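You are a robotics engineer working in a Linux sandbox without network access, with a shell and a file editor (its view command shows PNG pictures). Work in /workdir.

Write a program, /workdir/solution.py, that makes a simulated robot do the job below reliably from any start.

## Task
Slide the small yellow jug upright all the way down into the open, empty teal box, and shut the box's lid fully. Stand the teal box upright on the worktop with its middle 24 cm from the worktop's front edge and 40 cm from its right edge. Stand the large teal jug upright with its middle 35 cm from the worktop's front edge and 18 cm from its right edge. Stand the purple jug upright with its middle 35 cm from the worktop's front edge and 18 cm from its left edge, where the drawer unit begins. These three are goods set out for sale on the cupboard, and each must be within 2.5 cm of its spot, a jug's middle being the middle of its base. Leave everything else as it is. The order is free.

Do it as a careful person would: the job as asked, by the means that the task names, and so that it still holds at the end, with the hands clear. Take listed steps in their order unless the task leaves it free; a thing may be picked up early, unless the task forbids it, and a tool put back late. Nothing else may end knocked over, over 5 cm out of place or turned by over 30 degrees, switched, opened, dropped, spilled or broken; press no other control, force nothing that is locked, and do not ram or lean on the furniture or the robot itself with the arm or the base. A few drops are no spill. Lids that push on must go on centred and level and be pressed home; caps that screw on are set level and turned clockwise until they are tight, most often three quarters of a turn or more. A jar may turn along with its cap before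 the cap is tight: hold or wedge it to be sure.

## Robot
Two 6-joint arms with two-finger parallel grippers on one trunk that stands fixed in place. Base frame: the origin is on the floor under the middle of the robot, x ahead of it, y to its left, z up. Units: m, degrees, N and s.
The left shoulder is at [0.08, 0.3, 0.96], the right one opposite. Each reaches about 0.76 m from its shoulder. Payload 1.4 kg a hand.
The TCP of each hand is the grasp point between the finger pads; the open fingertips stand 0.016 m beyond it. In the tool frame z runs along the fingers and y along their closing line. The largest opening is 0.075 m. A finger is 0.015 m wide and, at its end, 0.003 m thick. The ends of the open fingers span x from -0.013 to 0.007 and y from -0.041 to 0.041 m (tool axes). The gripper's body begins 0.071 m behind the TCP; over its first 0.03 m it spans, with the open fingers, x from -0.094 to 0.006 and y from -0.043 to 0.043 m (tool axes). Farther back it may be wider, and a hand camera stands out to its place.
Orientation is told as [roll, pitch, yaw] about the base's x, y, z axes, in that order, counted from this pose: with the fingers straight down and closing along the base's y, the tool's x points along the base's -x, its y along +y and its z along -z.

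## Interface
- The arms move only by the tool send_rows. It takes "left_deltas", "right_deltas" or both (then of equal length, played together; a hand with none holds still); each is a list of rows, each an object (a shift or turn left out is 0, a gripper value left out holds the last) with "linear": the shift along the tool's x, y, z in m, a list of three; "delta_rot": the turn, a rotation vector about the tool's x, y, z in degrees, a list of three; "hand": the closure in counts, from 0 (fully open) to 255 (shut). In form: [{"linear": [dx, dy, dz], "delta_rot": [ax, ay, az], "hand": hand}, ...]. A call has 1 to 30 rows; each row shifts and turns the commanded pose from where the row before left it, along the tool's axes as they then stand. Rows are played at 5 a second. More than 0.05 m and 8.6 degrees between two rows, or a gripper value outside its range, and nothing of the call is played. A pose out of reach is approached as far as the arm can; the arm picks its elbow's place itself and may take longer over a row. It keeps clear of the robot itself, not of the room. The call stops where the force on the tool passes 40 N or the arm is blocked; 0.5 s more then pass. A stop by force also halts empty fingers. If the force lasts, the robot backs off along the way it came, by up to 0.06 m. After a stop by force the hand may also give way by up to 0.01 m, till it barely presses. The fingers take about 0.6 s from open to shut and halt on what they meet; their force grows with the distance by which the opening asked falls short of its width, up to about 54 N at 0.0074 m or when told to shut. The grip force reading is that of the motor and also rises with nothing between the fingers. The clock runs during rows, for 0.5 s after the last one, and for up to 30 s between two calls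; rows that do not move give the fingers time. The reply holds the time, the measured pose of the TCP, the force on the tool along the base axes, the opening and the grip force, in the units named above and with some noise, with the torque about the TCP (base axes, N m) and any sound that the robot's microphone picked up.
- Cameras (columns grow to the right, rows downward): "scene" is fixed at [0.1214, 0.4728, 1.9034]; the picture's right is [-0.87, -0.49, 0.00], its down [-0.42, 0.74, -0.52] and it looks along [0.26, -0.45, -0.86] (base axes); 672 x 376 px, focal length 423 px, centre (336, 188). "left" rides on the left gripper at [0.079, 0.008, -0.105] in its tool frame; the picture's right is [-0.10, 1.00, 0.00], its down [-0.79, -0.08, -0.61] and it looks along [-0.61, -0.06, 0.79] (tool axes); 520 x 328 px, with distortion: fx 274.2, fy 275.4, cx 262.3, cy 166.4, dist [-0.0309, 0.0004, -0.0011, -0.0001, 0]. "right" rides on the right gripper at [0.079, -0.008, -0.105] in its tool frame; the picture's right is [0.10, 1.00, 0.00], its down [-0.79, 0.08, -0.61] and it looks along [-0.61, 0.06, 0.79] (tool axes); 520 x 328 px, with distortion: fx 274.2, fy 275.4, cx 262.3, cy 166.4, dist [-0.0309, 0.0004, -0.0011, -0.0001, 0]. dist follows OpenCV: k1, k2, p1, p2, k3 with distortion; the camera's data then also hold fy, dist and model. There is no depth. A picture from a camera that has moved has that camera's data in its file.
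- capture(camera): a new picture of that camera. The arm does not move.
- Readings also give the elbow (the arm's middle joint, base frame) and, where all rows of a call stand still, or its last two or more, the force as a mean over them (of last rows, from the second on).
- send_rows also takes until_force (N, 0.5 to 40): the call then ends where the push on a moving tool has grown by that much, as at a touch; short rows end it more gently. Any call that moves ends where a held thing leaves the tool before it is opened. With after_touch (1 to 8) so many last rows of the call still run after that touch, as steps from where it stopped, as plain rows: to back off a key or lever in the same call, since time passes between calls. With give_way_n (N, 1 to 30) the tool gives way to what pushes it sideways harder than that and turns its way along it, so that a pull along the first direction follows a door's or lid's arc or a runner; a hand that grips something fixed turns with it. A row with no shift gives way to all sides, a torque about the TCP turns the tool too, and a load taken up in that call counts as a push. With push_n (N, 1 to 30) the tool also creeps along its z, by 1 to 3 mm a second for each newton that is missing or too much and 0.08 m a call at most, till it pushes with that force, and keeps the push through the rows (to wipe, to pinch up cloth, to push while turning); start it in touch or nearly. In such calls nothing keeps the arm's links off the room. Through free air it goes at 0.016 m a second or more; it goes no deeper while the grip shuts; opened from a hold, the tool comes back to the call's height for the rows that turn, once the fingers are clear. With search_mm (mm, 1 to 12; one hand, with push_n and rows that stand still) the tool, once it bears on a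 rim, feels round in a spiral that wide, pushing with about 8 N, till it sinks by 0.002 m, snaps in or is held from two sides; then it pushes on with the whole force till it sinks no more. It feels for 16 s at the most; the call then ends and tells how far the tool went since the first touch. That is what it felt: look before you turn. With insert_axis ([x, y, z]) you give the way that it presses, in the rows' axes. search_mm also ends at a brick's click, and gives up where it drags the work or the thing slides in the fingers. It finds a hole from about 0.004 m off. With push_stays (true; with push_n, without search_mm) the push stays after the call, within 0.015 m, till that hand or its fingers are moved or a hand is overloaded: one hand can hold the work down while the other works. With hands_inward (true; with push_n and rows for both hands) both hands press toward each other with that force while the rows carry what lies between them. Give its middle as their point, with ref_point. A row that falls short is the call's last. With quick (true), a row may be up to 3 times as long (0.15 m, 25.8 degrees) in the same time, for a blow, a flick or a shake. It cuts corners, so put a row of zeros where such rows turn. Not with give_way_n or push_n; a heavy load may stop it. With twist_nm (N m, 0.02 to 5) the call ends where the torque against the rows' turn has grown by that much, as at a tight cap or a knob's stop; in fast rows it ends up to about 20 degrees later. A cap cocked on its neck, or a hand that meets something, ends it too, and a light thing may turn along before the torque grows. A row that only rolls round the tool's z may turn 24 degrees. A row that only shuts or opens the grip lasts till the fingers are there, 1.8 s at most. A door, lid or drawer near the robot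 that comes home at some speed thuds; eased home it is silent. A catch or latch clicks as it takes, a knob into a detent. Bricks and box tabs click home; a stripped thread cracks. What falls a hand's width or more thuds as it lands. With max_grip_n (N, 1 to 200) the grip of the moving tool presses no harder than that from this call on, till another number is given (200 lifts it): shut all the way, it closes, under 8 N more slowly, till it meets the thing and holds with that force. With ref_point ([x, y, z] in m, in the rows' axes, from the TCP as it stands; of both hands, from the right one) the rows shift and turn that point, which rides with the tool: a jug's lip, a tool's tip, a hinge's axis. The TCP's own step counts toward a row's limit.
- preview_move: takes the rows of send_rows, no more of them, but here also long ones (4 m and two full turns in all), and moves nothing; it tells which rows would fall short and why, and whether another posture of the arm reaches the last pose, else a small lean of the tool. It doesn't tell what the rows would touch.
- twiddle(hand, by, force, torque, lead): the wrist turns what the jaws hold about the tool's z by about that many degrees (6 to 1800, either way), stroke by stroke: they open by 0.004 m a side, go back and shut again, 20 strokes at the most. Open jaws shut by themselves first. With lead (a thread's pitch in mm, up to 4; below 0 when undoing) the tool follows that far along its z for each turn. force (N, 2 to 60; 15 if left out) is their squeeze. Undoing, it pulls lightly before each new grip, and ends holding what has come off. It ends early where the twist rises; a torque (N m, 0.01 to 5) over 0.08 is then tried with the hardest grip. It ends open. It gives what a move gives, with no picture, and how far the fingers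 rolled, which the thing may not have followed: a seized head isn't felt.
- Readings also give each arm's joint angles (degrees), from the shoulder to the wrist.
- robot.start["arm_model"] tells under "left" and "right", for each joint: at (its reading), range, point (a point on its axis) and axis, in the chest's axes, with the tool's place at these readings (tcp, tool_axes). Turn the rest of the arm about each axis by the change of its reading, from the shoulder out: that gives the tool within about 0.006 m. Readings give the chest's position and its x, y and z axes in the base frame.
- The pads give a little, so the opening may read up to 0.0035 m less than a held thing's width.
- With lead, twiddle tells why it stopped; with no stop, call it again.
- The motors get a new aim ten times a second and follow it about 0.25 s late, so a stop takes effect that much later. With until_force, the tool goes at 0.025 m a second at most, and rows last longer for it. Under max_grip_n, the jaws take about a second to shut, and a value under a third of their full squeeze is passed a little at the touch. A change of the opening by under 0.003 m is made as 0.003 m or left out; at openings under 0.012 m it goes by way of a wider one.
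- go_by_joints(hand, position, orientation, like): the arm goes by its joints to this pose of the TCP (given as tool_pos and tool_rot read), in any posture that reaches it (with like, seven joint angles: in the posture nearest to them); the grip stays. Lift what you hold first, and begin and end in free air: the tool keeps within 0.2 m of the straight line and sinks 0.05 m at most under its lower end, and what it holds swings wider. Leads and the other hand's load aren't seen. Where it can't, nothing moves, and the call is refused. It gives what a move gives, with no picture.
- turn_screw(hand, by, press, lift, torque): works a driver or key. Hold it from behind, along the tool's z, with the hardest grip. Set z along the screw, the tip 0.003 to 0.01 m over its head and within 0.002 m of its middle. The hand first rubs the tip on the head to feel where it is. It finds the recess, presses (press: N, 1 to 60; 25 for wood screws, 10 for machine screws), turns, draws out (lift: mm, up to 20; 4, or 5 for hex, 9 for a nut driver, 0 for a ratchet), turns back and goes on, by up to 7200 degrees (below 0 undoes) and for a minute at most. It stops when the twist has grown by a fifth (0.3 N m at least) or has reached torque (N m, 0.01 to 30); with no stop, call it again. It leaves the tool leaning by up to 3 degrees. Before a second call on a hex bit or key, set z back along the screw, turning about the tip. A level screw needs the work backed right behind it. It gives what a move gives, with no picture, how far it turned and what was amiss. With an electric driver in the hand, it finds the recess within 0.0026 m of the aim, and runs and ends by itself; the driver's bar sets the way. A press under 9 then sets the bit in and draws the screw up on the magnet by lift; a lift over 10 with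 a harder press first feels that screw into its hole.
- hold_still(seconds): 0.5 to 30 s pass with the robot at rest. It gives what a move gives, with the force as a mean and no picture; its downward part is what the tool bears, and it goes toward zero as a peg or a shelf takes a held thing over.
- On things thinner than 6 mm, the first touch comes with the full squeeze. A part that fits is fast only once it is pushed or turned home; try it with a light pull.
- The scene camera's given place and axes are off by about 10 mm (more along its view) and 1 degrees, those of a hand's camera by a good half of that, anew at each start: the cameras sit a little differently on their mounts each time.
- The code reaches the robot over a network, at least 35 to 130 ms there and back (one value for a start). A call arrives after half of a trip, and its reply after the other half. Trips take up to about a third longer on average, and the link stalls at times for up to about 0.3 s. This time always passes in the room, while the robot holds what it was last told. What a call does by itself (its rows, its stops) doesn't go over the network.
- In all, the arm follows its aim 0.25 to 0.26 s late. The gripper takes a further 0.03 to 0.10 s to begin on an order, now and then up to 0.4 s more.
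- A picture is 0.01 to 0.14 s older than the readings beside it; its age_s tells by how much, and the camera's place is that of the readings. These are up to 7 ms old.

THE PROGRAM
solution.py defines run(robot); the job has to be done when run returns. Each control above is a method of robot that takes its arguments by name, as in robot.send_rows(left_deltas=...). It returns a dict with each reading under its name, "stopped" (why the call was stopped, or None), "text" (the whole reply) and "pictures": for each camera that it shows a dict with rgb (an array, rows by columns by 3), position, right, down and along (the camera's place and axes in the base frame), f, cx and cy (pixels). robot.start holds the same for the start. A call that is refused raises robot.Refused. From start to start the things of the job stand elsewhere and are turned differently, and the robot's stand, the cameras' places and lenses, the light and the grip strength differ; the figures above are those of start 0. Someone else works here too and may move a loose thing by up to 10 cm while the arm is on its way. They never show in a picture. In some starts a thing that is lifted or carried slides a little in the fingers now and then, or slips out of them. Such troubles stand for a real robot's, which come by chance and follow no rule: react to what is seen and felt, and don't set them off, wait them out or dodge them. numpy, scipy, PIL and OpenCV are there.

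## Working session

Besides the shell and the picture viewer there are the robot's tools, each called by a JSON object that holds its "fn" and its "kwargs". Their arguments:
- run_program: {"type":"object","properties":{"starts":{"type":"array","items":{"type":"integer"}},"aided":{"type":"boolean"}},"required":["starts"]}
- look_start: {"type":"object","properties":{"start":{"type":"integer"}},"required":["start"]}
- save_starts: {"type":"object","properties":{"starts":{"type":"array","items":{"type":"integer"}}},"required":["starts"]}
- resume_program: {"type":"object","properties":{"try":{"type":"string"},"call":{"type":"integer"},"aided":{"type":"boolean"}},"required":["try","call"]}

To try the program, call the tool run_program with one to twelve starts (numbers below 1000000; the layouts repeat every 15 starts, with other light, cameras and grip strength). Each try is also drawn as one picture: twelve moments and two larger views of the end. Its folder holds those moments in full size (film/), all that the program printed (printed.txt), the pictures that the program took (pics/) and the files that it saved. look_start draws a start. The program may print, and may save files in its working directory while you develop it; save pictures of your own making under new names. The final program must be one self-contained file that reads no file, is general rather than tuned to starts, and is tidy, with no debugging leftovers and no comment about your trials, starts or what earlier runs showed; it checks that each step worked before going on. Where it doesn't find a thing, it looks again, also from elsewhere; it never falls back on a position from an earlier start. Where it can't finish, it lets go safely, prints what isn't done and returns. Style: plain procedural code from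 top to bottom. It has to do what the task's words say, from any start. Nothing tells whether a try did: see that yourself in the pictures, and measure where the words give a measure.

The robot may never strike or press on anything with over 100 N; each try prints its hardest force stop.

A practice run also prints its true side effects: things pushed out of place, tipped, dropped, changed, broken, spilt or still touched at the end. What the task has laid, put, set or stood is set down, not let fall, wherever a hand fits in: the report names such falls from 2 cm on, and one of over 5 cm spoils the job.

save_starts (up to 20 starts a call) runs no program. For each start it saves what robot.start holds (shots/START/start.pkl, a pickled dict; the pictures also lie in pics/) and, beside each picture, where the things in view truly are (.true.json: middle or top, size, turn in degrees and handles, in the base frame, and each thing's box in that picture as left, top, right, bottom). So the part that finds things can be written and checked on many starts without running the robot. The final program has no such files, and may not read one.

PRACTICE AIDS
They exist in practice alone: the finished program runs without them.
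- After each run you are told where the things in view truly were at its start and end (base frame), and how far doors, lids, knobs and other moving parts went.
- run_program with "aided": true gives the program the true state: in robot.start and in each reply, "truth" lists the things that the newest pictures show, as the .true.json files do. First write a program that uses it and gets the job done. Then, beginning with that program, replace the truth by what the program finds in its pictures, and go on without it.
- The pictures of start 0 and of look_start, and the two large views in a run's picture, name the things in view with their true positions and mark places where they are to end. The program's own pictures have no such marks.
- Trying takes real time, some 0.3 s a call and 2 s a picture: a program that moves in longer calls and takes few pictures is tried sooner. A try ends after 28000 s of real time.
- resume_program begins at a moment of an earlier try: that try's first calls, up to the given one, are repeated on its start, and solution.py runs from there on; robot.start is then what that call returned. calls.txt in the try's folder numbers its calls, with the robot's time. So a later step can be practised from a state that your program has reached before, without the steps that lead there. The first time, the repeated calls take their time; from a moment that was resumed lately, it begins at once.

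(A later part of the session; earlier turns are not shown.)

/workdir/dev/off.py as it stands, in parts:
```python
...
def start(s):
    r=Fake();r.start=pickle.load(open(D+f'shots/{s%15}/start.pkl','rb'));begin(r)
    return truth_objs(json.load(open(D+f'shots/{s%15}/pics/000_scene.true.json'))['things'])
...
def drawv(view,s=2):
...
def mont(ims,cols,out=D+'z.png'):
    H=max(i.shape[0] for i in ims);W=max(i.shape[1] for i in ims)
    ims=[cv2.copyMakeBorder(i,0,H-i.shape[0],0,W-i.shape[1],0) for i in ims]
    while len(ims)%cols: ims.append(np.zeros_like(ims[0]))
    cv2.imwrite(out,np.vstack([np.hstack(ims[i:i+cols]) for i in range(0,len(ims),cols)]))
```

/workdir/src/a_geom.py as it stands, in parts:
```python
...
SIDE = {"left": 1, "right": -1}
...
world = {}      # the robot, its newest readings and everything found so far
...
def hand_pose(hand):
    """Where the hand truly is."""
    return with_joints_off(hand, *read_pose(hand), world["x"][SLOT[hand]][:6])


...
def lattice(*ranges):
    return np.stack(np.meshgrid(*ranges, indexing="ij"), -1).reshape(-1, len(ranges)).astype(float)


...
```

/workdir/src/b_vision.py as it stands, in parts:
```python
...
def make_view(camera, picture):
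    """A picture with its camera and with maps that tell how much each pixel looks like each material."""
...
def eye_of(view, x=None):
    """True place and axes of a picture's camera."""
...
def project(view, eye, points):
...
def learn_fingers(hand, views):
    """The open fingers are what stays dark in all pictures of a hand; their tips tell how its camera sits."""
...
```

View /workdir/start0/pics/000_scene.png

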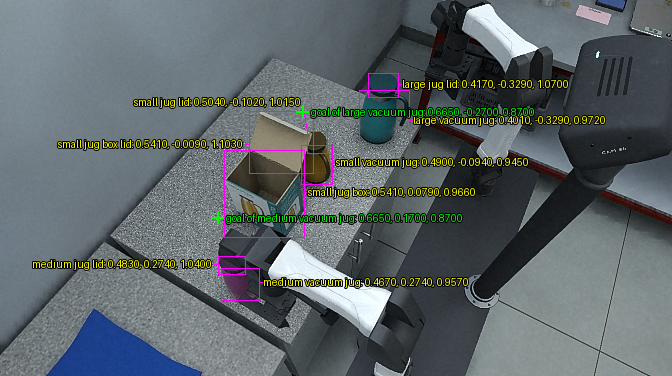

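```bash
cd /workdir; cat dev/vis0.py; cat tab.py; python3 tab.py | head -80; ls runs/004_start2 runs/004_start2/film; cat shots/2/pics/000_scene.true.json | head -c 3000
```

```text
import numpy as np, cv2, pickle, json
from base import *
from scipy.ndimage import map_coordinates
TOP=0.87
JUGS={'yellow':dict(R=0.045,H=0.150,lid=0.032),'purple':dict(R=0.051,H=0.175,lid=0.036),'teal':dict(R=0.057,H=0.205,lid=0.0395)}
NAMES={'yellow':'small','purple':'medium','teal':'large'}
HUE={'yellow':46,'teal':182,'purple':-42,'card':38}
def ramp(x,a,b): return np.clip((x-a)/(b-a),0,1)
def view(pic):
    rgb=pic['rgb'].astype(np.float32)
    v=dict(t=np.array(pic['position'],float),f=np.array([pic['f'],pic.get('fy',pic['f'])]),c=np.array([pic['cx'],pic['cy']])-0.5,k=np.array(pic.get('dist',np.zeros(5))))
    u,_,vt=np.linalg.svd(np.array([pic['right'],pic['down'],pic['along']]).T);v['R']=u@vt
    px=rgb[::4,::4].reshape(-1,3);L=px.mean(1)
    g=px[(L>np.percentile(L,45))&(np.ptp(px,axis=1)<0.3*L)]
    white=np.median(g/g.mean(1,keepdims=True),axis=0)*np.median(g.mean(1))
    im=cv2.GaussianBlur(rgb/white.astype(np.float32),(0,0),0.8)
    r,gg,b=im.transpose(2,0,1);L=im.mean(2)
    a,bb=r-(gg+b)/2,(gg-b)*0.866
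    hue,sat=np.degrees(np.arctan2(bb,a)),np.hypot(a,bb)/(L+0.12)
    def near(h,w): return ramp(np.abs((hue-h+180)%360-180),w+12,w)
    v['im']=im;v['rgb']=pic['rgb'];v['sat']=sat;v['hue']=hue
    v['yellow']=near(46,14)*ramp(sat,0.25,0.55)
    v['teal']=near(182,18)*ramp(sat,0.15,0.4)
    v['purple']=near(-42,20)*ramp(sat,0.12,0.35)
    v['card']=near(40,16)*ramp(sat,0.08,0.18)*ramp(sat,0.7,0.5)
    v['dark']=ramp(L,0.5,0.3)
    v['any']=np.ones_like(L)
    return v
def project(v,P,R=None,t=None):
    R=v['R'] if R is None else R;t=v['t'] if t is None else t
    q=(P-t)@R;z=np.maximum(q[...,2],0.01)
    x,y=np.clip(q[...,0]/z,-2,2),np.clip(q[...,1]/z,-2,2);r2=x*x+y*y;k=v['k']
    s=1+k[0]*r2+k[1]*r2*r2
    return np.stack([x*s+2*k[2]*x*y+k[3]*(r2+2*x*x),y*s+k[2]*(r2+2*y*y)+2*k[3]*x*y],-1)*v['f']+v['c']
def sample(img,uv):
    uv=uv.astype(np.float32);sh=uv.shape[:-1];uv=uv.reshape(-1,sh[-1],2)
    out=cv2.remap(img,uv[...,0],uv[...,1],cv2.INTER_LINEAR,borderMode=cv2.BORDER_REPLICATE)
    return out.reshape(sh+img.shape[2:])
def profile(name,z):
    j=JUGS[name]
    return np.interp(z/j['H'],[0,0.32,0.7,0.74,0.79,0.834],np.array([0.962,0.962,0.797,0.76,0.68,0.63])*j['R'])
def jug_edges(name,eye):
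    """points, tangents, outward, kind in the jug's frame"""
    j=JUGS[name];H=j['H'];d=np.hypot(eye[0],eye[1]);a0=np.arctan2(eye[1],eye[0]);out=[]
    def add(r,z,a,tan,o,kind):
        r,z,a=np.broadcast_arrays(r,z,a);e=np.stack([np.cos(a),np.sin(a),0*a],1);up=np.array([0,0,1.]);
        P=e*r[:,None]+up*z[:,None]
        if tan is None: T=np.cross(up,e);O=e*o[0]+up*o[1]
        else: T=up+e*np.broadcast_to(tan,r.shape)[:,None];O=e
        for i in range(len(P)): out.append((P[i],T[i],O[i],kind))
    z=np.linspace(0.1*H,0.82*H,24);r=profile(name,z);s=(profile(name,z+0.003)-profile(name,z-0.003))/0.006
    c=(r+s*(eye[2]-z))/d;ok=np.abs(c)<0.9
    for sg in (1,-1):
        add(r[ok],z[ok],a0+sg*np.arccos(c[ok]),s[ok],None,'body')
        add(j['lid'],H+np.linspace(-0.009,-0.001,3),a0+sg*np.arccos(j['lid']/d),0,None,'lidside')
    front=a0+np.linspace(-1,1,15)
    add(j['R']*0.97,0.,front,None,(0,-1),'foot')
    add(j['R'],j.get('ring',0.008),front,None,(0,-1),'ring')
    add(j['lid']*0.9,0.834*H,front,None,(0,1),'collar')
    add(j['lid'],H-0.013,front,None,(0,-1),'lidlow')
    if eye[2]>H+0.003: add(j['lid']-0.0005,H+0.003,front+np.pi,None,(0,1),'lidtop')
    else: add(j['lid']-0.0005,H+0.003,front,None,(0,1),'lidtop')
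    P,T,O,K=map(np.array,zip(*out));return P,T,O,K
BOX=np.array([0.147,0.105,0.1886])
def box_edges(eye):
    a,b,h=BOX[0]/2,BOX[1]/2,BOX[2];out=[]
    for s in (1,-1):
        if eye[0]*s>a+0.03:
            for y in (b,-b):
                for z in np.linspace(0.01,h-0.01,14): out.append(([s*a,y,z],[0,0,1],[0,y,0],'boxside'))
            for y in np.linspace(-b+0.008,b-0.008,10):
                out.append(([s*a,y,0],[0,1,0],[0,0,-1],'boxfoot'));out.append(([s*a,y,h],[0,1,0],[0,0,1],'boxtop'))
    P,T,O,K=map(np.array,zip(*out));return P,T,O/np.linalg.norm(O,axis=1)[:,None],K
def search(v,P,T,O,inside,outside,reach,R,t):
    uv=project(v,P,R,t);tg=project(v,P+1e-3*T,R,t)-uv;n=tg[:,::-1]*[1,-1];n/=np.linalg.norm(n,axis=1)[:,None]+1e-9
    n*=np.sign(np.sum(n*(project(v,P+1e-3*O,R,t)-uv),1))[:,None]
    s=np.arange(-reach-3,reach+3.1,0.5);pts=uv[:,None]+s[None,:,None]*n[:,None]
    col=sample(v['im'],pts);g=np.linalg.norm(col[:,7:-5]-col[:,5:-7],axis=2)
    pi=np.zeros(pts.shape[:2]);po=pi.copy()
    for k in set(inside): m=inside==k;pi[m]=sample(v[k],pts[m])
    dark=sample(v['dark'],pts)*(1-np.maximum(sample(v['purple'],pts),np.maximum(sample(v['yellow'],pts),sample(v['teal'],pts))))
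    if outside is not None:
        val=np.clip(pi[:,2:-10]-pi[:,11:-1],0,1)*np.where(outside[:,None],1,1-dark[:,12:])
    h,w=v['im'].shape[:2];c=pts[:,6:-6];val*=(c[...,0]>3)&(c[...,0]<w-4)&(c[...,1]>3)&(c[...,1]<h-4)
    sc=g*val*np.exp(-0.5*(s[6:-6]/reach)**2);i=np.clip(sc.argmax(1),1,sc.shape[1]-2);r=np.arange(len(P))
    for _ in range(2): i=np.clip(i+(g[r,i+1]>g[r,i])-1*(g[r,i-1]>g[r,i]),1,sc.shape[1]-2)
    off=s[6:-6][i]+0.5*np.clip(0.5*(g[r,i-1]-g[r,i+1])/np.minimum(g[r,i-1]-2*g[r,i]+g[r,i+1],-1e-6),-1,1)
    return uv+off[:,None]*n,n,sc.max(1)>0.04
def truth_objs(tr):
    d={o['name']:o for o in tr};out={}
    for c,n in NAMES.items():
        if n+' vacuum jug' in d:
            o=d[n+' vacuum jug'];y=np.radians(o['yaw'])
            out[c]=(np.array([o['centre'][0]-0.0165*np.cos(y),o['centre'][1]-0.0165*np.sin(y),o['foot_top_z'][0]]),o['yaw'])
    if 'small jug box' in d:
        o=d['small jug box'];out['box']=(np.array([*o['centre'][:2],o['foot_top_z'][0]]),(o['yaw']+360)%360-180)
    return out
def all_edges(objs,eye):
    A=[]
    for n,(p,y) in objs.items():
        Ro=Rz(y)
        try: P,T,O,K=box_edges((eye-p)@Ro) if n=='box' else jug_edges(n,(eye-p)@Ro)
        except ValueError: continue
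        ins=np.where(K=='foot','dark','teal' if n=='box' else n)
        A.append((P@Ro.T+p,T@Ro.T,O@Ro.T,K,ins,np.array([n]*len(P))))
    return [np.concatenate(x) for x in zip(*A)]
def fit_cam(v,objs,reaches=(30,20,12,8,5,3,3),R=None,t=None):
    R,t=(v['R'].copy(),v['t'].copy()) if R is None else (R,t)
    for reach in reaches:
        P,T,O,K,ins,who=all_edges(objs,t)
        uv,n,ok=search(v,P,T,O,ins,K=='ring',reach,R,t);ok&=K!='ring'
        for it in range(4):
            r=np.sum((project(v,P,R,t)-uv)*n,1)
            Jm=np.stack([np.sum((project(v,P,rv(d[:3])@R,t+d[3:])-uv)*n,1)-r for d in np.eye(6)*1e-5],1)/1e-5
            w=ok/(1+(r/(reach/4))**2)/(reach/4)**2
            pr=np.array([1/0.1]*3+[1/0.012]*3)**2;x=np.r_[np.radians(logR(R@v['R'].T)),t-v['t']]
            Hs=Jm.T@(Jm*w[:,None])+np.diag(pr)
            d=-np.linalg.solve(Hs,Jm.T@(w*r)+pr*x);R=rv(d[:3])@R;t=t+d[3:]
    r=np.sum((project(v,P,R,t)-uv)*n,1)
    return R,t,dict(P=P,K=K,who=who,r=r,ok=ok,uv=uv,n=n,sd=np.sqrt(np.diag(np.linalg.inv(Hs))))
def draw(v,R,t,d,s=2):
    im=cv2.resize((255*(v['rgb'][:,:,::-1]/255.)**0.75).astype(np.uint8),None,fx=s,fy=s,interpolation=cv2.INTER_CUBIC)
    for p,o,r in zip(project(v,d['P'],R,t),d['ok'],d['r']):
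        cv2.circle(im,tuple(np.round((p+0.5)*s-0.5).astype(int).tolist()),1,(0,255,0) if o and abs(r)<1 else (0,0,255) if o else (255,0,0),-1)
    return im
FRONT=[.315,.365,.365,.365,.365,.315,.415,.365,.365,.365,.365,.365,.365,.415,.415]
MID=[-.05,0,-.05,-.05,-.1,-.1,-.1,-.05,0,-.1,0,-.1,-.15,-.05,-.05]
import json,pickle,sys,numpy as np
for s in range(15):
    t=json.load(open(f'shots/{s}/pics/000_scene.true.json'))
    st=pickle.load(open(f'shots/{s}/start.pkl','rb'))
    print('---',s,st['left_tool_pos'],st['right_tool_pos'],st['chest position'],'cam',st['pictures']['scene']['position'],st['pictures']['scene']['along'],st['pictures']['scene']['f'])
    for o in t['things']:
        if 'jug lid' in o['name']: continue
        if 'centre' not in o: print('   ',o); continue
        print('   ',o['name'],o['centre'],o.get('size',''),o.get('yaw',''),o.get('now',''),o.get('axis',''),o.get('pivot',''))
--- 0 [0.3064, 0.3, 1.0332] [0.2367, -0.4629, 1.0342] [0.0, 0.0003, 0.96] cam [0.1214 0.4728 1.9034] [ 0.2558 -0.4505 -0.8553] 422.7
    small vacuum jug [0.49, -0.094, 0.945] [0.123, 0.09, 0.15] 151.0   
    small jug box [0.541, 0.079, 0.966] [0.147, 0.105, 0.193] -180.0   
    small jug box lid [0.541, -0.009, 1.103]   133.6 [1.0, 0.0, 0.0] [0.541, 0.027, 1.063]
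    large vacuum jug [0.401, -0.329, 0.972] [0.147, 0.114, 0.205] -180.0   
    medium vacuum jug [0.467, 0.274, 0.957] [0.134, 0.102, 0.175] -180.0   
--- 1 [0.3067, 0.2977, 0.884] [0.2992, -0.2438, 0.8845] [-0.0, 0.0001, 0.9601] cam [0.2807 0.7823 2.1907] [ 0.1786 -0.5034 -0.8454] 516.5
    small vacuum jug [0.585, 0.03, 0.945] [0.123, 0.09, 0.15] -33.0   
    small jug box [0.624, 0.188, 0.966] [0.147, 0.105, 0.193] -180.0   
    small jug box lid [0.624, 0.1, 1.103]   133.6 [1.0, 0.0, 0.0] [0.624, 0.136, 1.063]
    large vacuum jug [0.514, -0.27, 0.972] [0.147, 0.114, 0.205] -180.0   
    medium vacuum jug [0.515, 0.32, 0.957] [0.134, 0.102, 0.175] -180.0   
    right store cupboard door [0.397, -0.199, 0.491]   0.0 [0.0, 0.0, 1.0] [0.388, -0.398, 0.49]
    left store cupboard door [0.397, 0.199, 0.491]   0.0 [0.0, 0.0, -1.0] [0.388, 0.399, 0.49]
--- 2 [0.3019, 0.2436, 0.8851] [0.305, -0.3003, 0.8839] [-0.0001, 0.0002, 0.96] cam [0.1226 0.4648 1.8754] [ 0.3599 -0.426  -0.8301] 418.8
    small vacuum jug [0.552, -0.159, 0.945] [0.123, 0.09, 0.15] 60.0   
    small jug box [0.589, 0.091, 0.966] [0.147, 0.105, 0.193] -180.0   
    small jug box lid [0.589, 0.003, 1.103]   133.6 [1.0, 0.0, 0.0] [0.589, 0.039, 1.063]
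    large vacuum jug [0.474, -0.399, 0.972] [0.147, 0.114, 0.205] -180.0   
    medium vacuum jug [0.495, 0.299, 0.957] [0.134, 0.102, 0.175] -180.0   
    right store cupboard door [0.397, -0.249, 0.491]   0.0 [0.0, 0.0, 1.0] [0.388, -0.448, 0.49]
    left store cupboard door [0.397, 0.149, 0.491]   0.0 [0.0, 0.0, -1.0] [0.388, 0.349, 0.49]
--- 3 [0.2885, 0.3767, 0.8876] [0.2924, -0.3777, 0.8844] [0.0001, 0.0001, 0.96] cam [0.0906 0.5163 1.8689] [ 0.3009 -0.455  -0.8381] 412.0
    small vacuum jug [0.525, -0.003, 0.945] [0.123, 0.09, 0.15] 107.0   
    small jug box [0.535, 0.15, 0.966] [0.147, 0.105, 0.193] -180.0   
    small jug box lid [0.535, 0.062, 1.103]   133.6 [1.0, 0.0, 0.0] [0.535, 0.098, 1.063]
    large vacuum jug [0.452, -0.278, 0.972] [0.147, 0.114, 0.205] -180.0   
    medium vacuum jug [0.453, 0.304, 0.957] [0.134, 0.102, 0.175] -180.0   
    right store cupboard door [0.397, -0.249, 0.491]   0.0 [0.0, 0.0, 1.0] [0.388, -0.448, 0.49]
    top supply unit drawer [0.582, 0.67, 0.744]   0.0 [-1.0, 0.0, 0.0] 
--- 4 [0.2926, 0.3778, 0.8849] [0.3058, -0.3004, 0.8845] [-0.0, 0.0001, 0.96] cam [0.2658 0.5355 1.9087] [ 0.2062 -0.5582 -0.8037] 434.0
    small vacuum jug [0.563, -0.234, 0.945] [0.123, 0.09, 0.15] 2.0   
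    small jug box [0.595, -0.031, 0.966] [0.147, 0.105, 0.193] -180.0   
    {'name': 'store cupboard worktop', 'top': [0.648, -0.1, 0.87], 'size': [0.792, 0.56], 'yaw': -90.0}
    small jug box lid [0.595, -0.119, 1.103]   133.6 [1.0, 0.0, 0.0] [0.595, -0.083, 1.063]
    large vacuum jug [0.483, -0.457, 0.972] [0.147, 0.114, 0.205] -180.0   
    medium vacuum jug [0.461, 0.248, 0.957] [0.134, 0.102, 0.175] -180.0   
    top supply unit drawer [0.582, 0.62, 0.744]   0.0 [-1.0, 0.0, 0.0] 
    right store cupboard door [0.397, -0.299, 0.491]   0.0 [0.0, 0.0, 1.0] [0.388, -0.498, 0.49]
    microfibre cloth [0.647, 0.621, 0.873]     
--- 5 [0.3063, 0.3004, 1.0332] [0.2374, -0.4606, 1.0339] [-0.0001, 0.0001, 0.9601] cam [0.7561 0.5367 1.8946] [-0.2454 -0.5724 -0.7824] 479.7
    small vacuum jug [0.539, -0.25, 0.945] [0.123, 0.09, 0.15] -28.0   
    small jug box [0.578, 0.146, 0.966] [0.147, 0.105, 0.193] -180.0   
    {'name': 'store cupboard worktop', 'top': [0.598, -0.1, 0.87], 'size': [0.792, 0.56], 'yaw': -90.0}
    small jug box lid [0.578, 0.058, 1.103]   133.6 [1.0, 0.0, 0.0] [0.578, 0.094, 1.063]
    large vacuum jug [0.437, -0.402, 0.972] [0.147, 0.114, 0.205] -180.0   
    medium vacuum jug [0.394, 0.19, 0.957] [0.134, 0.102, 0.175] -180.0   
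--- 6 [0.3073, 0.3016, 0.8849] [0.3048, -0.3003, 0.8844] [0.0, 0.0001, 0.9598] cam [0.1898 0.69   2.1692] [ 0.2243 -0.5107 -0.83  ] 511.7
    small vacuum jug [0.584, -0.166, 0.945] [0.123, 0.09, 0.15] 46.0   
    small jug box [0.596, 0.008, 0.966] [0.147, 0.105, 0.193] -180.0   
    small jug box lid [0.596, -0.08, 1.103]   133.6 [1.0, 0.0, 0.0] [0.596, -0.044, 1.063]
    large vacuum jug [0.525, -0.408, 0.972] [0.147, 0.114, 0.205] -180.0   
    medium vacuum jug [0.47, 0.136, 0.957] [0.134, 0.102, 0.175] -180.0   
    right store cupboard door [0.447, -0.299, 0.491]   0.0 [0.0, 0.0, 1.0] [0.438, -0.498, 0.49]
--- 7 [0.2986, 0.2444, 0.8848] [0.3066, -0.3019, 0.8844] [0.0002, -0.0002, 0.96] cam [0.1496 0.4161 1.9463] [ 0.3155 -0.3761 -0.8712] 437.8
    small vacuum jug [0.531, -0.188, 0.945] [0.123, 0.09, 0.15] -3.0   
    small jug box [0.528, 0.023, 0.966] [0.147, 0.105, 0.193] -180.0   
    small jug box lid [0.528, -0.065, 1.103]   133.6 [1.0, 0.0, 0.0] [0.528, -0.029, 1.063]
    large vacuum jug [0.472, -0.374, 0.972] [0.147, 0.114, 0.205] -180.0   
    medium vacuum jug [0.461, 0.288, 0.957] [0.134, 0.102, 0.175] -180.0   
    right store cupboard door [0.397, -0.249, 0.491]   0.0 [0.0, 0.0, 1.0] [0.388, -0.448, 0.49]
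    left store cupboard door [0.397, 0.149, 0.491]   0.0 [0.0, 0.0, -1.0] [0.388, 0.349, 0.49]
--- 8 [0.3077, 0.3022, 0.8846] [0.2985, -0.2447, 0.8842] [0.0002, 0.0001, 0.9601] cam [ 0.1068 -0.7138  1.719 ] [ 0.4249  0.6284 -0.6516] 453.3
    small vacuum jug [0.538, -0.128, 0.945] [0.123, 0.09, 0.15] -31.0   
    small jug box [0.52, 0.069, 0.966] [0.147, 0.105, 0.193] -180.0   
    small jug box lid [0.52, -0.019, 1.103]   133.6 [1.0, 0.0, 0.0] [0.52, 0.017, 1.063]
    large vacuum jug [0.455, -0.335, 0.972] [0.147, 0.114, 0.205] -180.0   
    medium vacuum jug [0.498, 0.263, 0.957] [0.134, 0.102, 0.175] -180.0   
    right store cupboard door [0.397, -0.199, 0.491]   0.0 [0.0, 0.0, 1.0] [0.388, -0.398, 0.49]
    left store cupboard door [0.397, 0.199, 0.491]   0.0 [0.0, 0.0, -1.0] [0.388, 0.399, 0.49]
--- 9 [0.2919, 0.3777, 0.8844] [0.3036, -0.3003, 0.8841] [-0.0, -0.0001, 0.96] cam [ 0.6018 -1.1882  1.9424] [-0.0136  0.7593 -0.6506] 504.0
    small vacuum jug [0.556, -0.205, 0.945] [0.123, 0.09, 0.15] 59.0   
    small jug box [0.584, 0.093, 0.966] [0.147, 0.105, 0.193] -180.0   
    {'name': 'store cupboard worktop', 'top': [0.648, -0.1, 0.87], 'size': [0.792, 0.56], 'yaw': -90.0}
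    small jug box lid [0.584, 0.005, 1.103]   133.6 [1.0, 0.0, 0.0] [0.584, 0.041, 1.063]
    large vacuum jug [0.508, -0.367, 0.972] [0.147, 0.114, 0.205] -180.0   
    medium vacuum jug [0.461, 0.251, 0.957] [0.134, 0.102, 0.175] -180.0   
    top supply unit drawer [0.582, 0.62, 0.744]   0.0 [-1.0, 0.0, 0.0] 
    right store cupboard door [0.397, -0.299, 0.491]   0.0 [0.0, 0.0, 1.0] [0.388, -0.498, 0.49]
    microfibre cloth [0.647, 0.621, 0.873]     
runs/004_start2:
calls.txt
film
film.png
log.pkl
pics
printed.txt
solution.py

runs/004_start2/film:
00_0s.png
01_5s.png
02_13s.png
03_19s.png
04_30s.png
05_35s.png
06_46s.png
07_51s.png
08_62s.png
09_68s.png
10_79s.png
11_79s.png
{"time_s": 0.0, "things": [{"name": "small vacuum jug", "centre": [0.552, -0.159, 0.945], "size": [0.123, 0.09, 0.15], "yaw": 60.0, "tilt": 0, "foot_top_z": [0.87, 1.02], "box": [339, 133, 379, 173]}, {"name": "small jug box", "centre": [0.589, 0.091, 0.966], "size": [0.147, 0.105, 0.193], "yaw": -180.0, "tilt": 0, "foot_top_z": [0.87, 1.063], "box": [247, 143, 324, 240]}, {"name": "small jug box lid", "centre": [0.589, 0.003, 1.103], "handles": [[0.516, -0.015, 1.121]], "moves": "turns", "axis": [1.0, 0.0, 0.0], "pivot": [0.589, 0.039, 1.063], "now": 133.6, "shut_open": [0.0, 170.0], "box": [277, 105, 341, 173]}, {"name": "large vacuum jug", "centre": [0.474, -0.399, 0.972], "size": [0.147, 0.114, 0.205], "yaw": -180.0, "tilt": 0, "foot_top_z": [0.87, 1.075], "box": [402, 81, 455, 140]}, {"name": "medium vacuum jug", "centre": [0.495, 0.299, 0.957], "size": [0.134, 0.102, 0.175], "yaw": -180.0, "tilt": 0, "foot_top_z": [0.87, 1.045], "box": [230, 252, 278, 305]}, {"name": "medium jug lid", "centre": [0.511, 0.299, 1.04], "size": [0.072, 0.072, 0.016], "yaw": 180.0, "tilt": 0, "foot_top_z": [1.032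, 1.048], "box": [227, 239, 262, 273]}, {"name": "large jug lid", "centre": [0.49, -0.399, 1.07], "size": [0.079, 0.079, 0.016], "yaw": 180.0, "tilt": 0, "foot_top_z": [1.062, 1.078], "box": [417, 66, 447, 90]}, {"name": "small jug lid", "centre": [0.544, -0.173, 1.015], "size": [0.064, 0.064, 0.016], "yaw": 60.0, "tilt": 0, "foot_top_z": [1.007, 1.023], "box": [354, 118, 378, 140]}, {"name": "right store cupboard door", "centre": [0.397, -0.249, 0.491], "handles": [[0.35, -0.096, 0.707]], "moves": "turns", "axis": [0.0, 0.0, 1.0], "pivot": [0.388, -0.448, 0.49], "now": 0.0, "shut_open": [0.0, 108.0], "box": [369, 173, 440, 284]}, {"name": "left store cupboard door", "centre": [0.397, 0.149, 0.491], "handles": [[0.35, -0.003, 0.707]], "moves": "turns", "axis": [0.0, 0.0, -1.0], "pivot": [0.388, 0.349, 0.49], "now": 0.0, "shut_open": [0.0, 108.0], "box": [277, 247, 381, 376]}]}Exception ignored on flushing sys.stdout:
BrokenPipeError: [Errno 32] Broken pipe
```

```bash
cd /workdir; cat dev/mont.py; ls runs/004_start2/pics | head -50; cat solution.py | sed -n '75,200p'; P=runs/004_start2/pics; python3 dev/mont.py z.png 3 1 $(ls $P/*.png | sed -n '2p;4p;5p;6p;7p;8p;9p;20p;21p')
```

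```text
import sys,cv2,numpy as np,os
# usage: mont.py out cols scale files...
out,cols,sc=sys.argv[1],int(sys.argv[2]),float(sys.argv[3])
ims=[]
for f in sys.argv[4:]:
    im=cv2.imread(f)
    if ('left' in os.path.basename(f) or 'right' in os.path.basename(f)): im=im[::-1,::-1].copy()
    im=(255*(im/255.)**0.75).astype(np.uint8)
    im=cv2.resize(im,None,fx=sc,fy=sc,interpolation=cv2.INTER_CUBIC if sc>1 else cv2.INTER_AREA)
    cv2.putText(im,os.path.basename(f)[:-4],(4,14),0,0.5,(0,255,255),1)
    ims.append(im)
H=max(i.shape[0] for i in ims);W=max(i.shape[1] for i in ims)
ims=[cv2.copyMakeBorder(i,0,H-i.shape[0],0,W-i.shape[1],0) for i in ims]
while len(ims)%cols: ims.append(np.zeros_like(ims[0]))
cv2.imwrite(out,np.vstack([np.hstack(ims[i:i+cols]) for i in range(0,len(ims),cols)]))
000_left.json
000_left.png
000_right.json
000_right.png
000_scene.json
000_scene.png
001_left.json
001_left.png
004_left.json
004_left.png
005_right.json
005_right.png
009_right.json
009_right.png
010_scene.json
010_scene.png
013_right.json
013_right.png
016_right.json
016_right.png
020_right.json
020_right.png
023_right.json
023_right.png
027_right.json
027_right.png
030_right.json
030_right.png
031_right.json
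031_right.png
035_right.json
035_right.png
038_right.json
038_right.png
042_right.json
042_right.png
043_right.json
043_right.png
046_right.json
046_right.png
049_right.json
049_right.png
051_right.json
051_right.png
056_left.json
056_left.png
059_left.json
059_left.png
063_left.json
063_left.png
    S.log.append((tag,cam,r,{k:v for k,v in S.last.items() if k not in('pictures','text')}))
    return r
def dump(): pickle.dump(S.log,open('log.pkl','wb'))
def thing(r,name):
    for o in r['truth']:
        if o['name']==name: return o
def run(robot):
    init(robot)
    for h,s in (('left',1),('right',-1)):
        snap(h)
        move(h,[0.24,0.3*s,1.0],tool(0,12))
        move(h,[0.25,0.3*s,1.12],tool(0,35)); snap(h)
    snap('scene')
    for h,s in (('right',-1),('left',1)):
        for p,az,t in [([0.30,0.30,1.17],0,42),([0.30,0.25,1.08],25,25),([0.32,0.30,1.02],0,50),([0.30,0.15,1.02],-25,45),([0.35,0.10,1.05],20,55),([0.36,0.05,1.14],0,38),([0.36,0.05,1.02],-50,50),([0.36,0.05,1.02],50,50),([0.33,0.15,1.15],30,45),([0.45,0.25,1.20],30,52),([0.45,0.25,1.20],70,55),([0.30,0.3,1.15],0,45)]:
            move(h,[p[0],p[1]*s,p[2]],tool(-s*az,t)); move(h,[p[0],p[1]*s,p[2]],tool(-s*az,t)); snap(h)
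        for g in (128,255):
            move(h,hand=g,wait=3); snap(h)
        move(h,hand=0,wait=3)
    move('right',[0.30,-0.05,1.15],tool(0,55))
    move('left',[0.27,0.10,1.17],tool(-90,52)); snap('left')
    move('right',[0.30,-0.05,1.15],tool(90,55)); snap('left');snap('right')
    snap('scene')
    dump()
```

View /workdir/z.png

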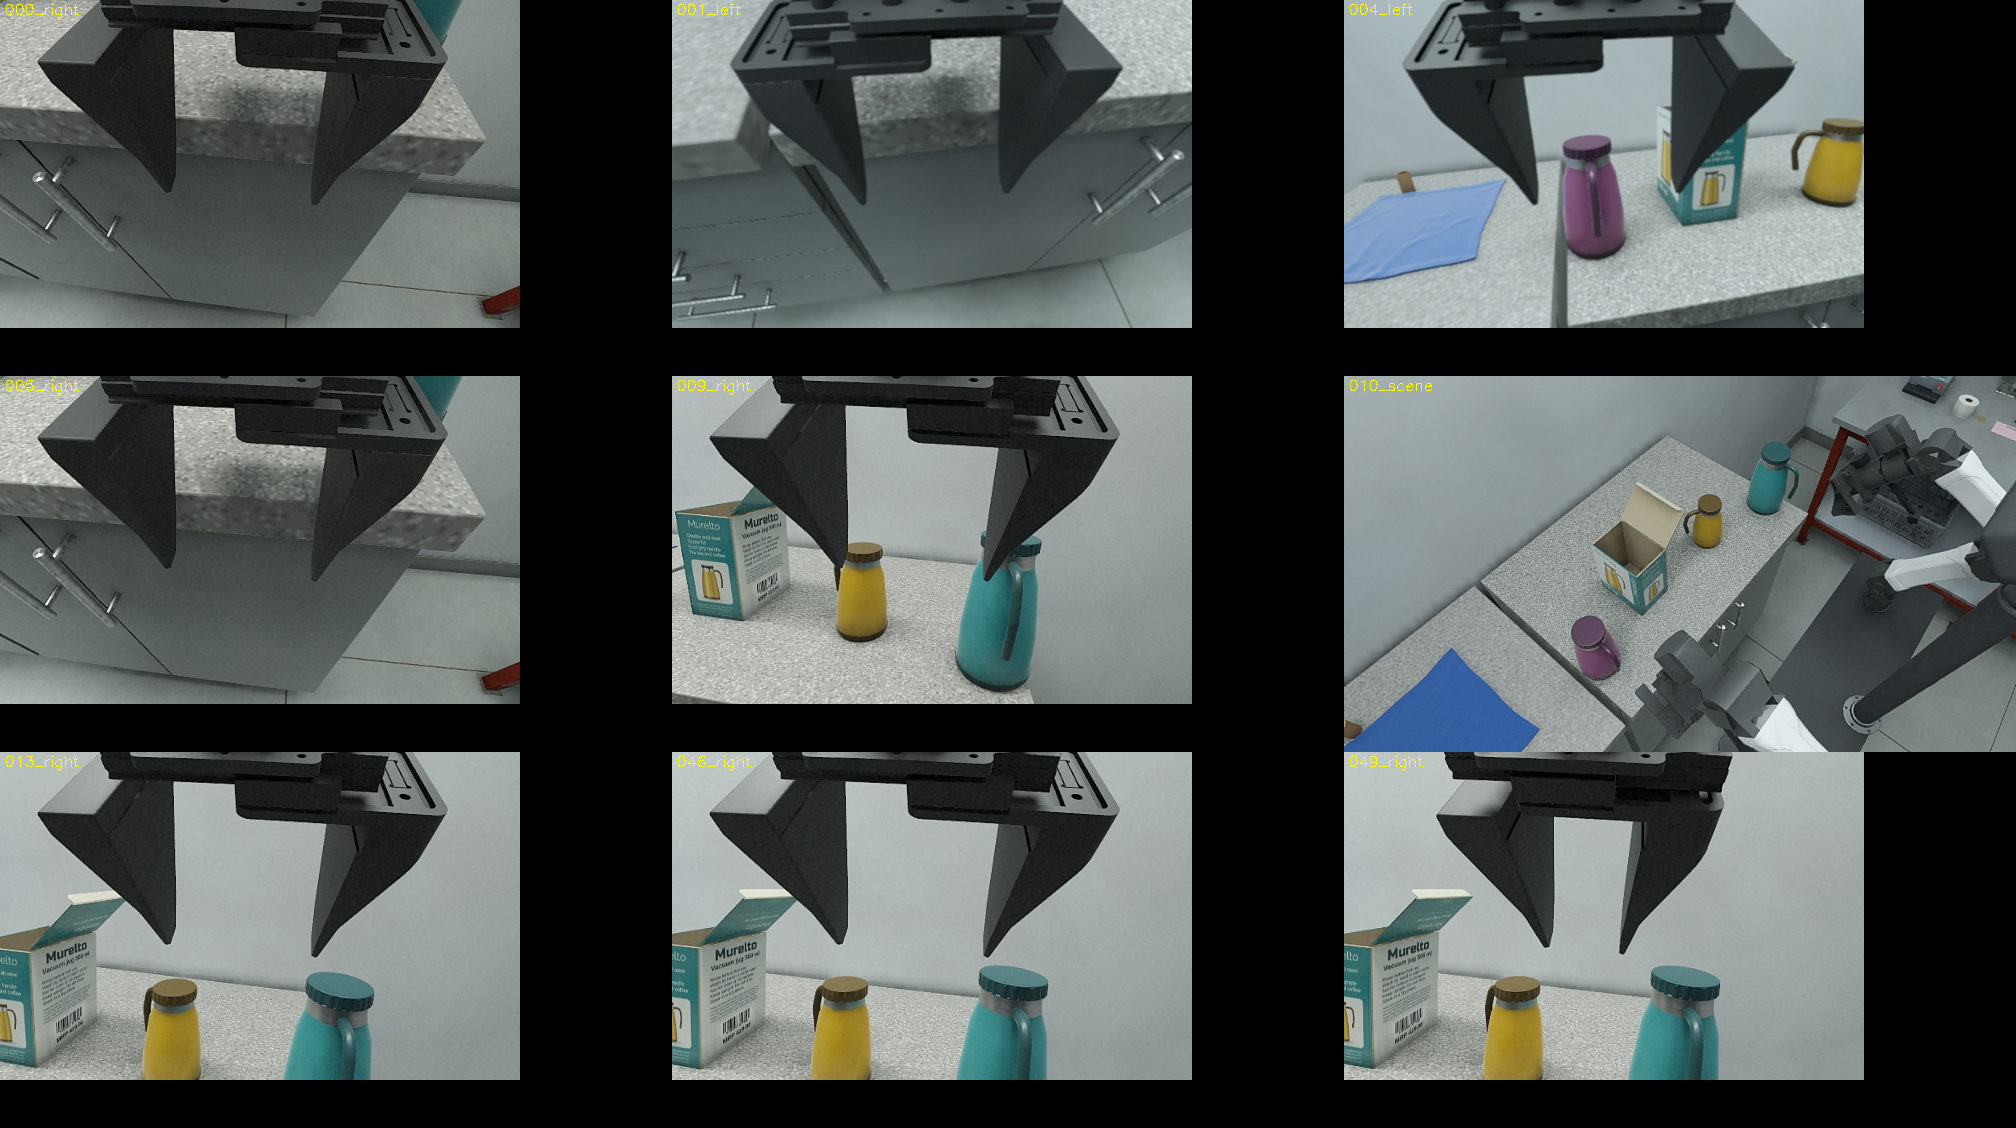

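```bash
cd /workdir/dev; cat > t10.py <<'E'
from off import *
objs=start(2);log=pickle.load(open('../runs/004_start2/log.pkl','rb'))
def V(i):
    tag,cam,r,last=log[i];world['reading']=last;return make_view(cam,r['pictures'][cam])
learn_fingers('left',[V(1),V(19),V(20)]);learn_fingers('right',[V(3),V(5),V(6)])
def hand_hulls(gap):
    finger=np.vstack([lattice([-0.008,0.007],[0,0.004],[0.017]),lattice([-0.04,0.014],[0,0.03],[-0.064])])+[0,gap/2,0]
    return [finger,finger*[1,-1,1],lattice([-0.06,0.016],[-0.068,0.068],[-0.058,-0.1])]
ims=[]
for i in (5,17,18,19,31,len(log)-3):
    v=V(i);h=v['camera'];eye=eye_of(v);im=drawv(v,1.5)[::-1,::-1].copy()
    for hh in SIDE:
      p,R=hand_pose(hh)
      for H in hand_hulls(world['reading'][hh+'_finger_gap']):
        P=H@R.T+p
        if ((P-eye[0])@eye[1][:,2]).min()>0.005: cv2.polylines(im,[cv2.convexHull(np.round(project(v,eye,P)*1.5).astype(np.int32))],True,(0,255,0),1)
    ims.append(im[::-1,::-1].copy())
mont(ims,2)
E
python3 t10.py
```

```text
(no output)
```

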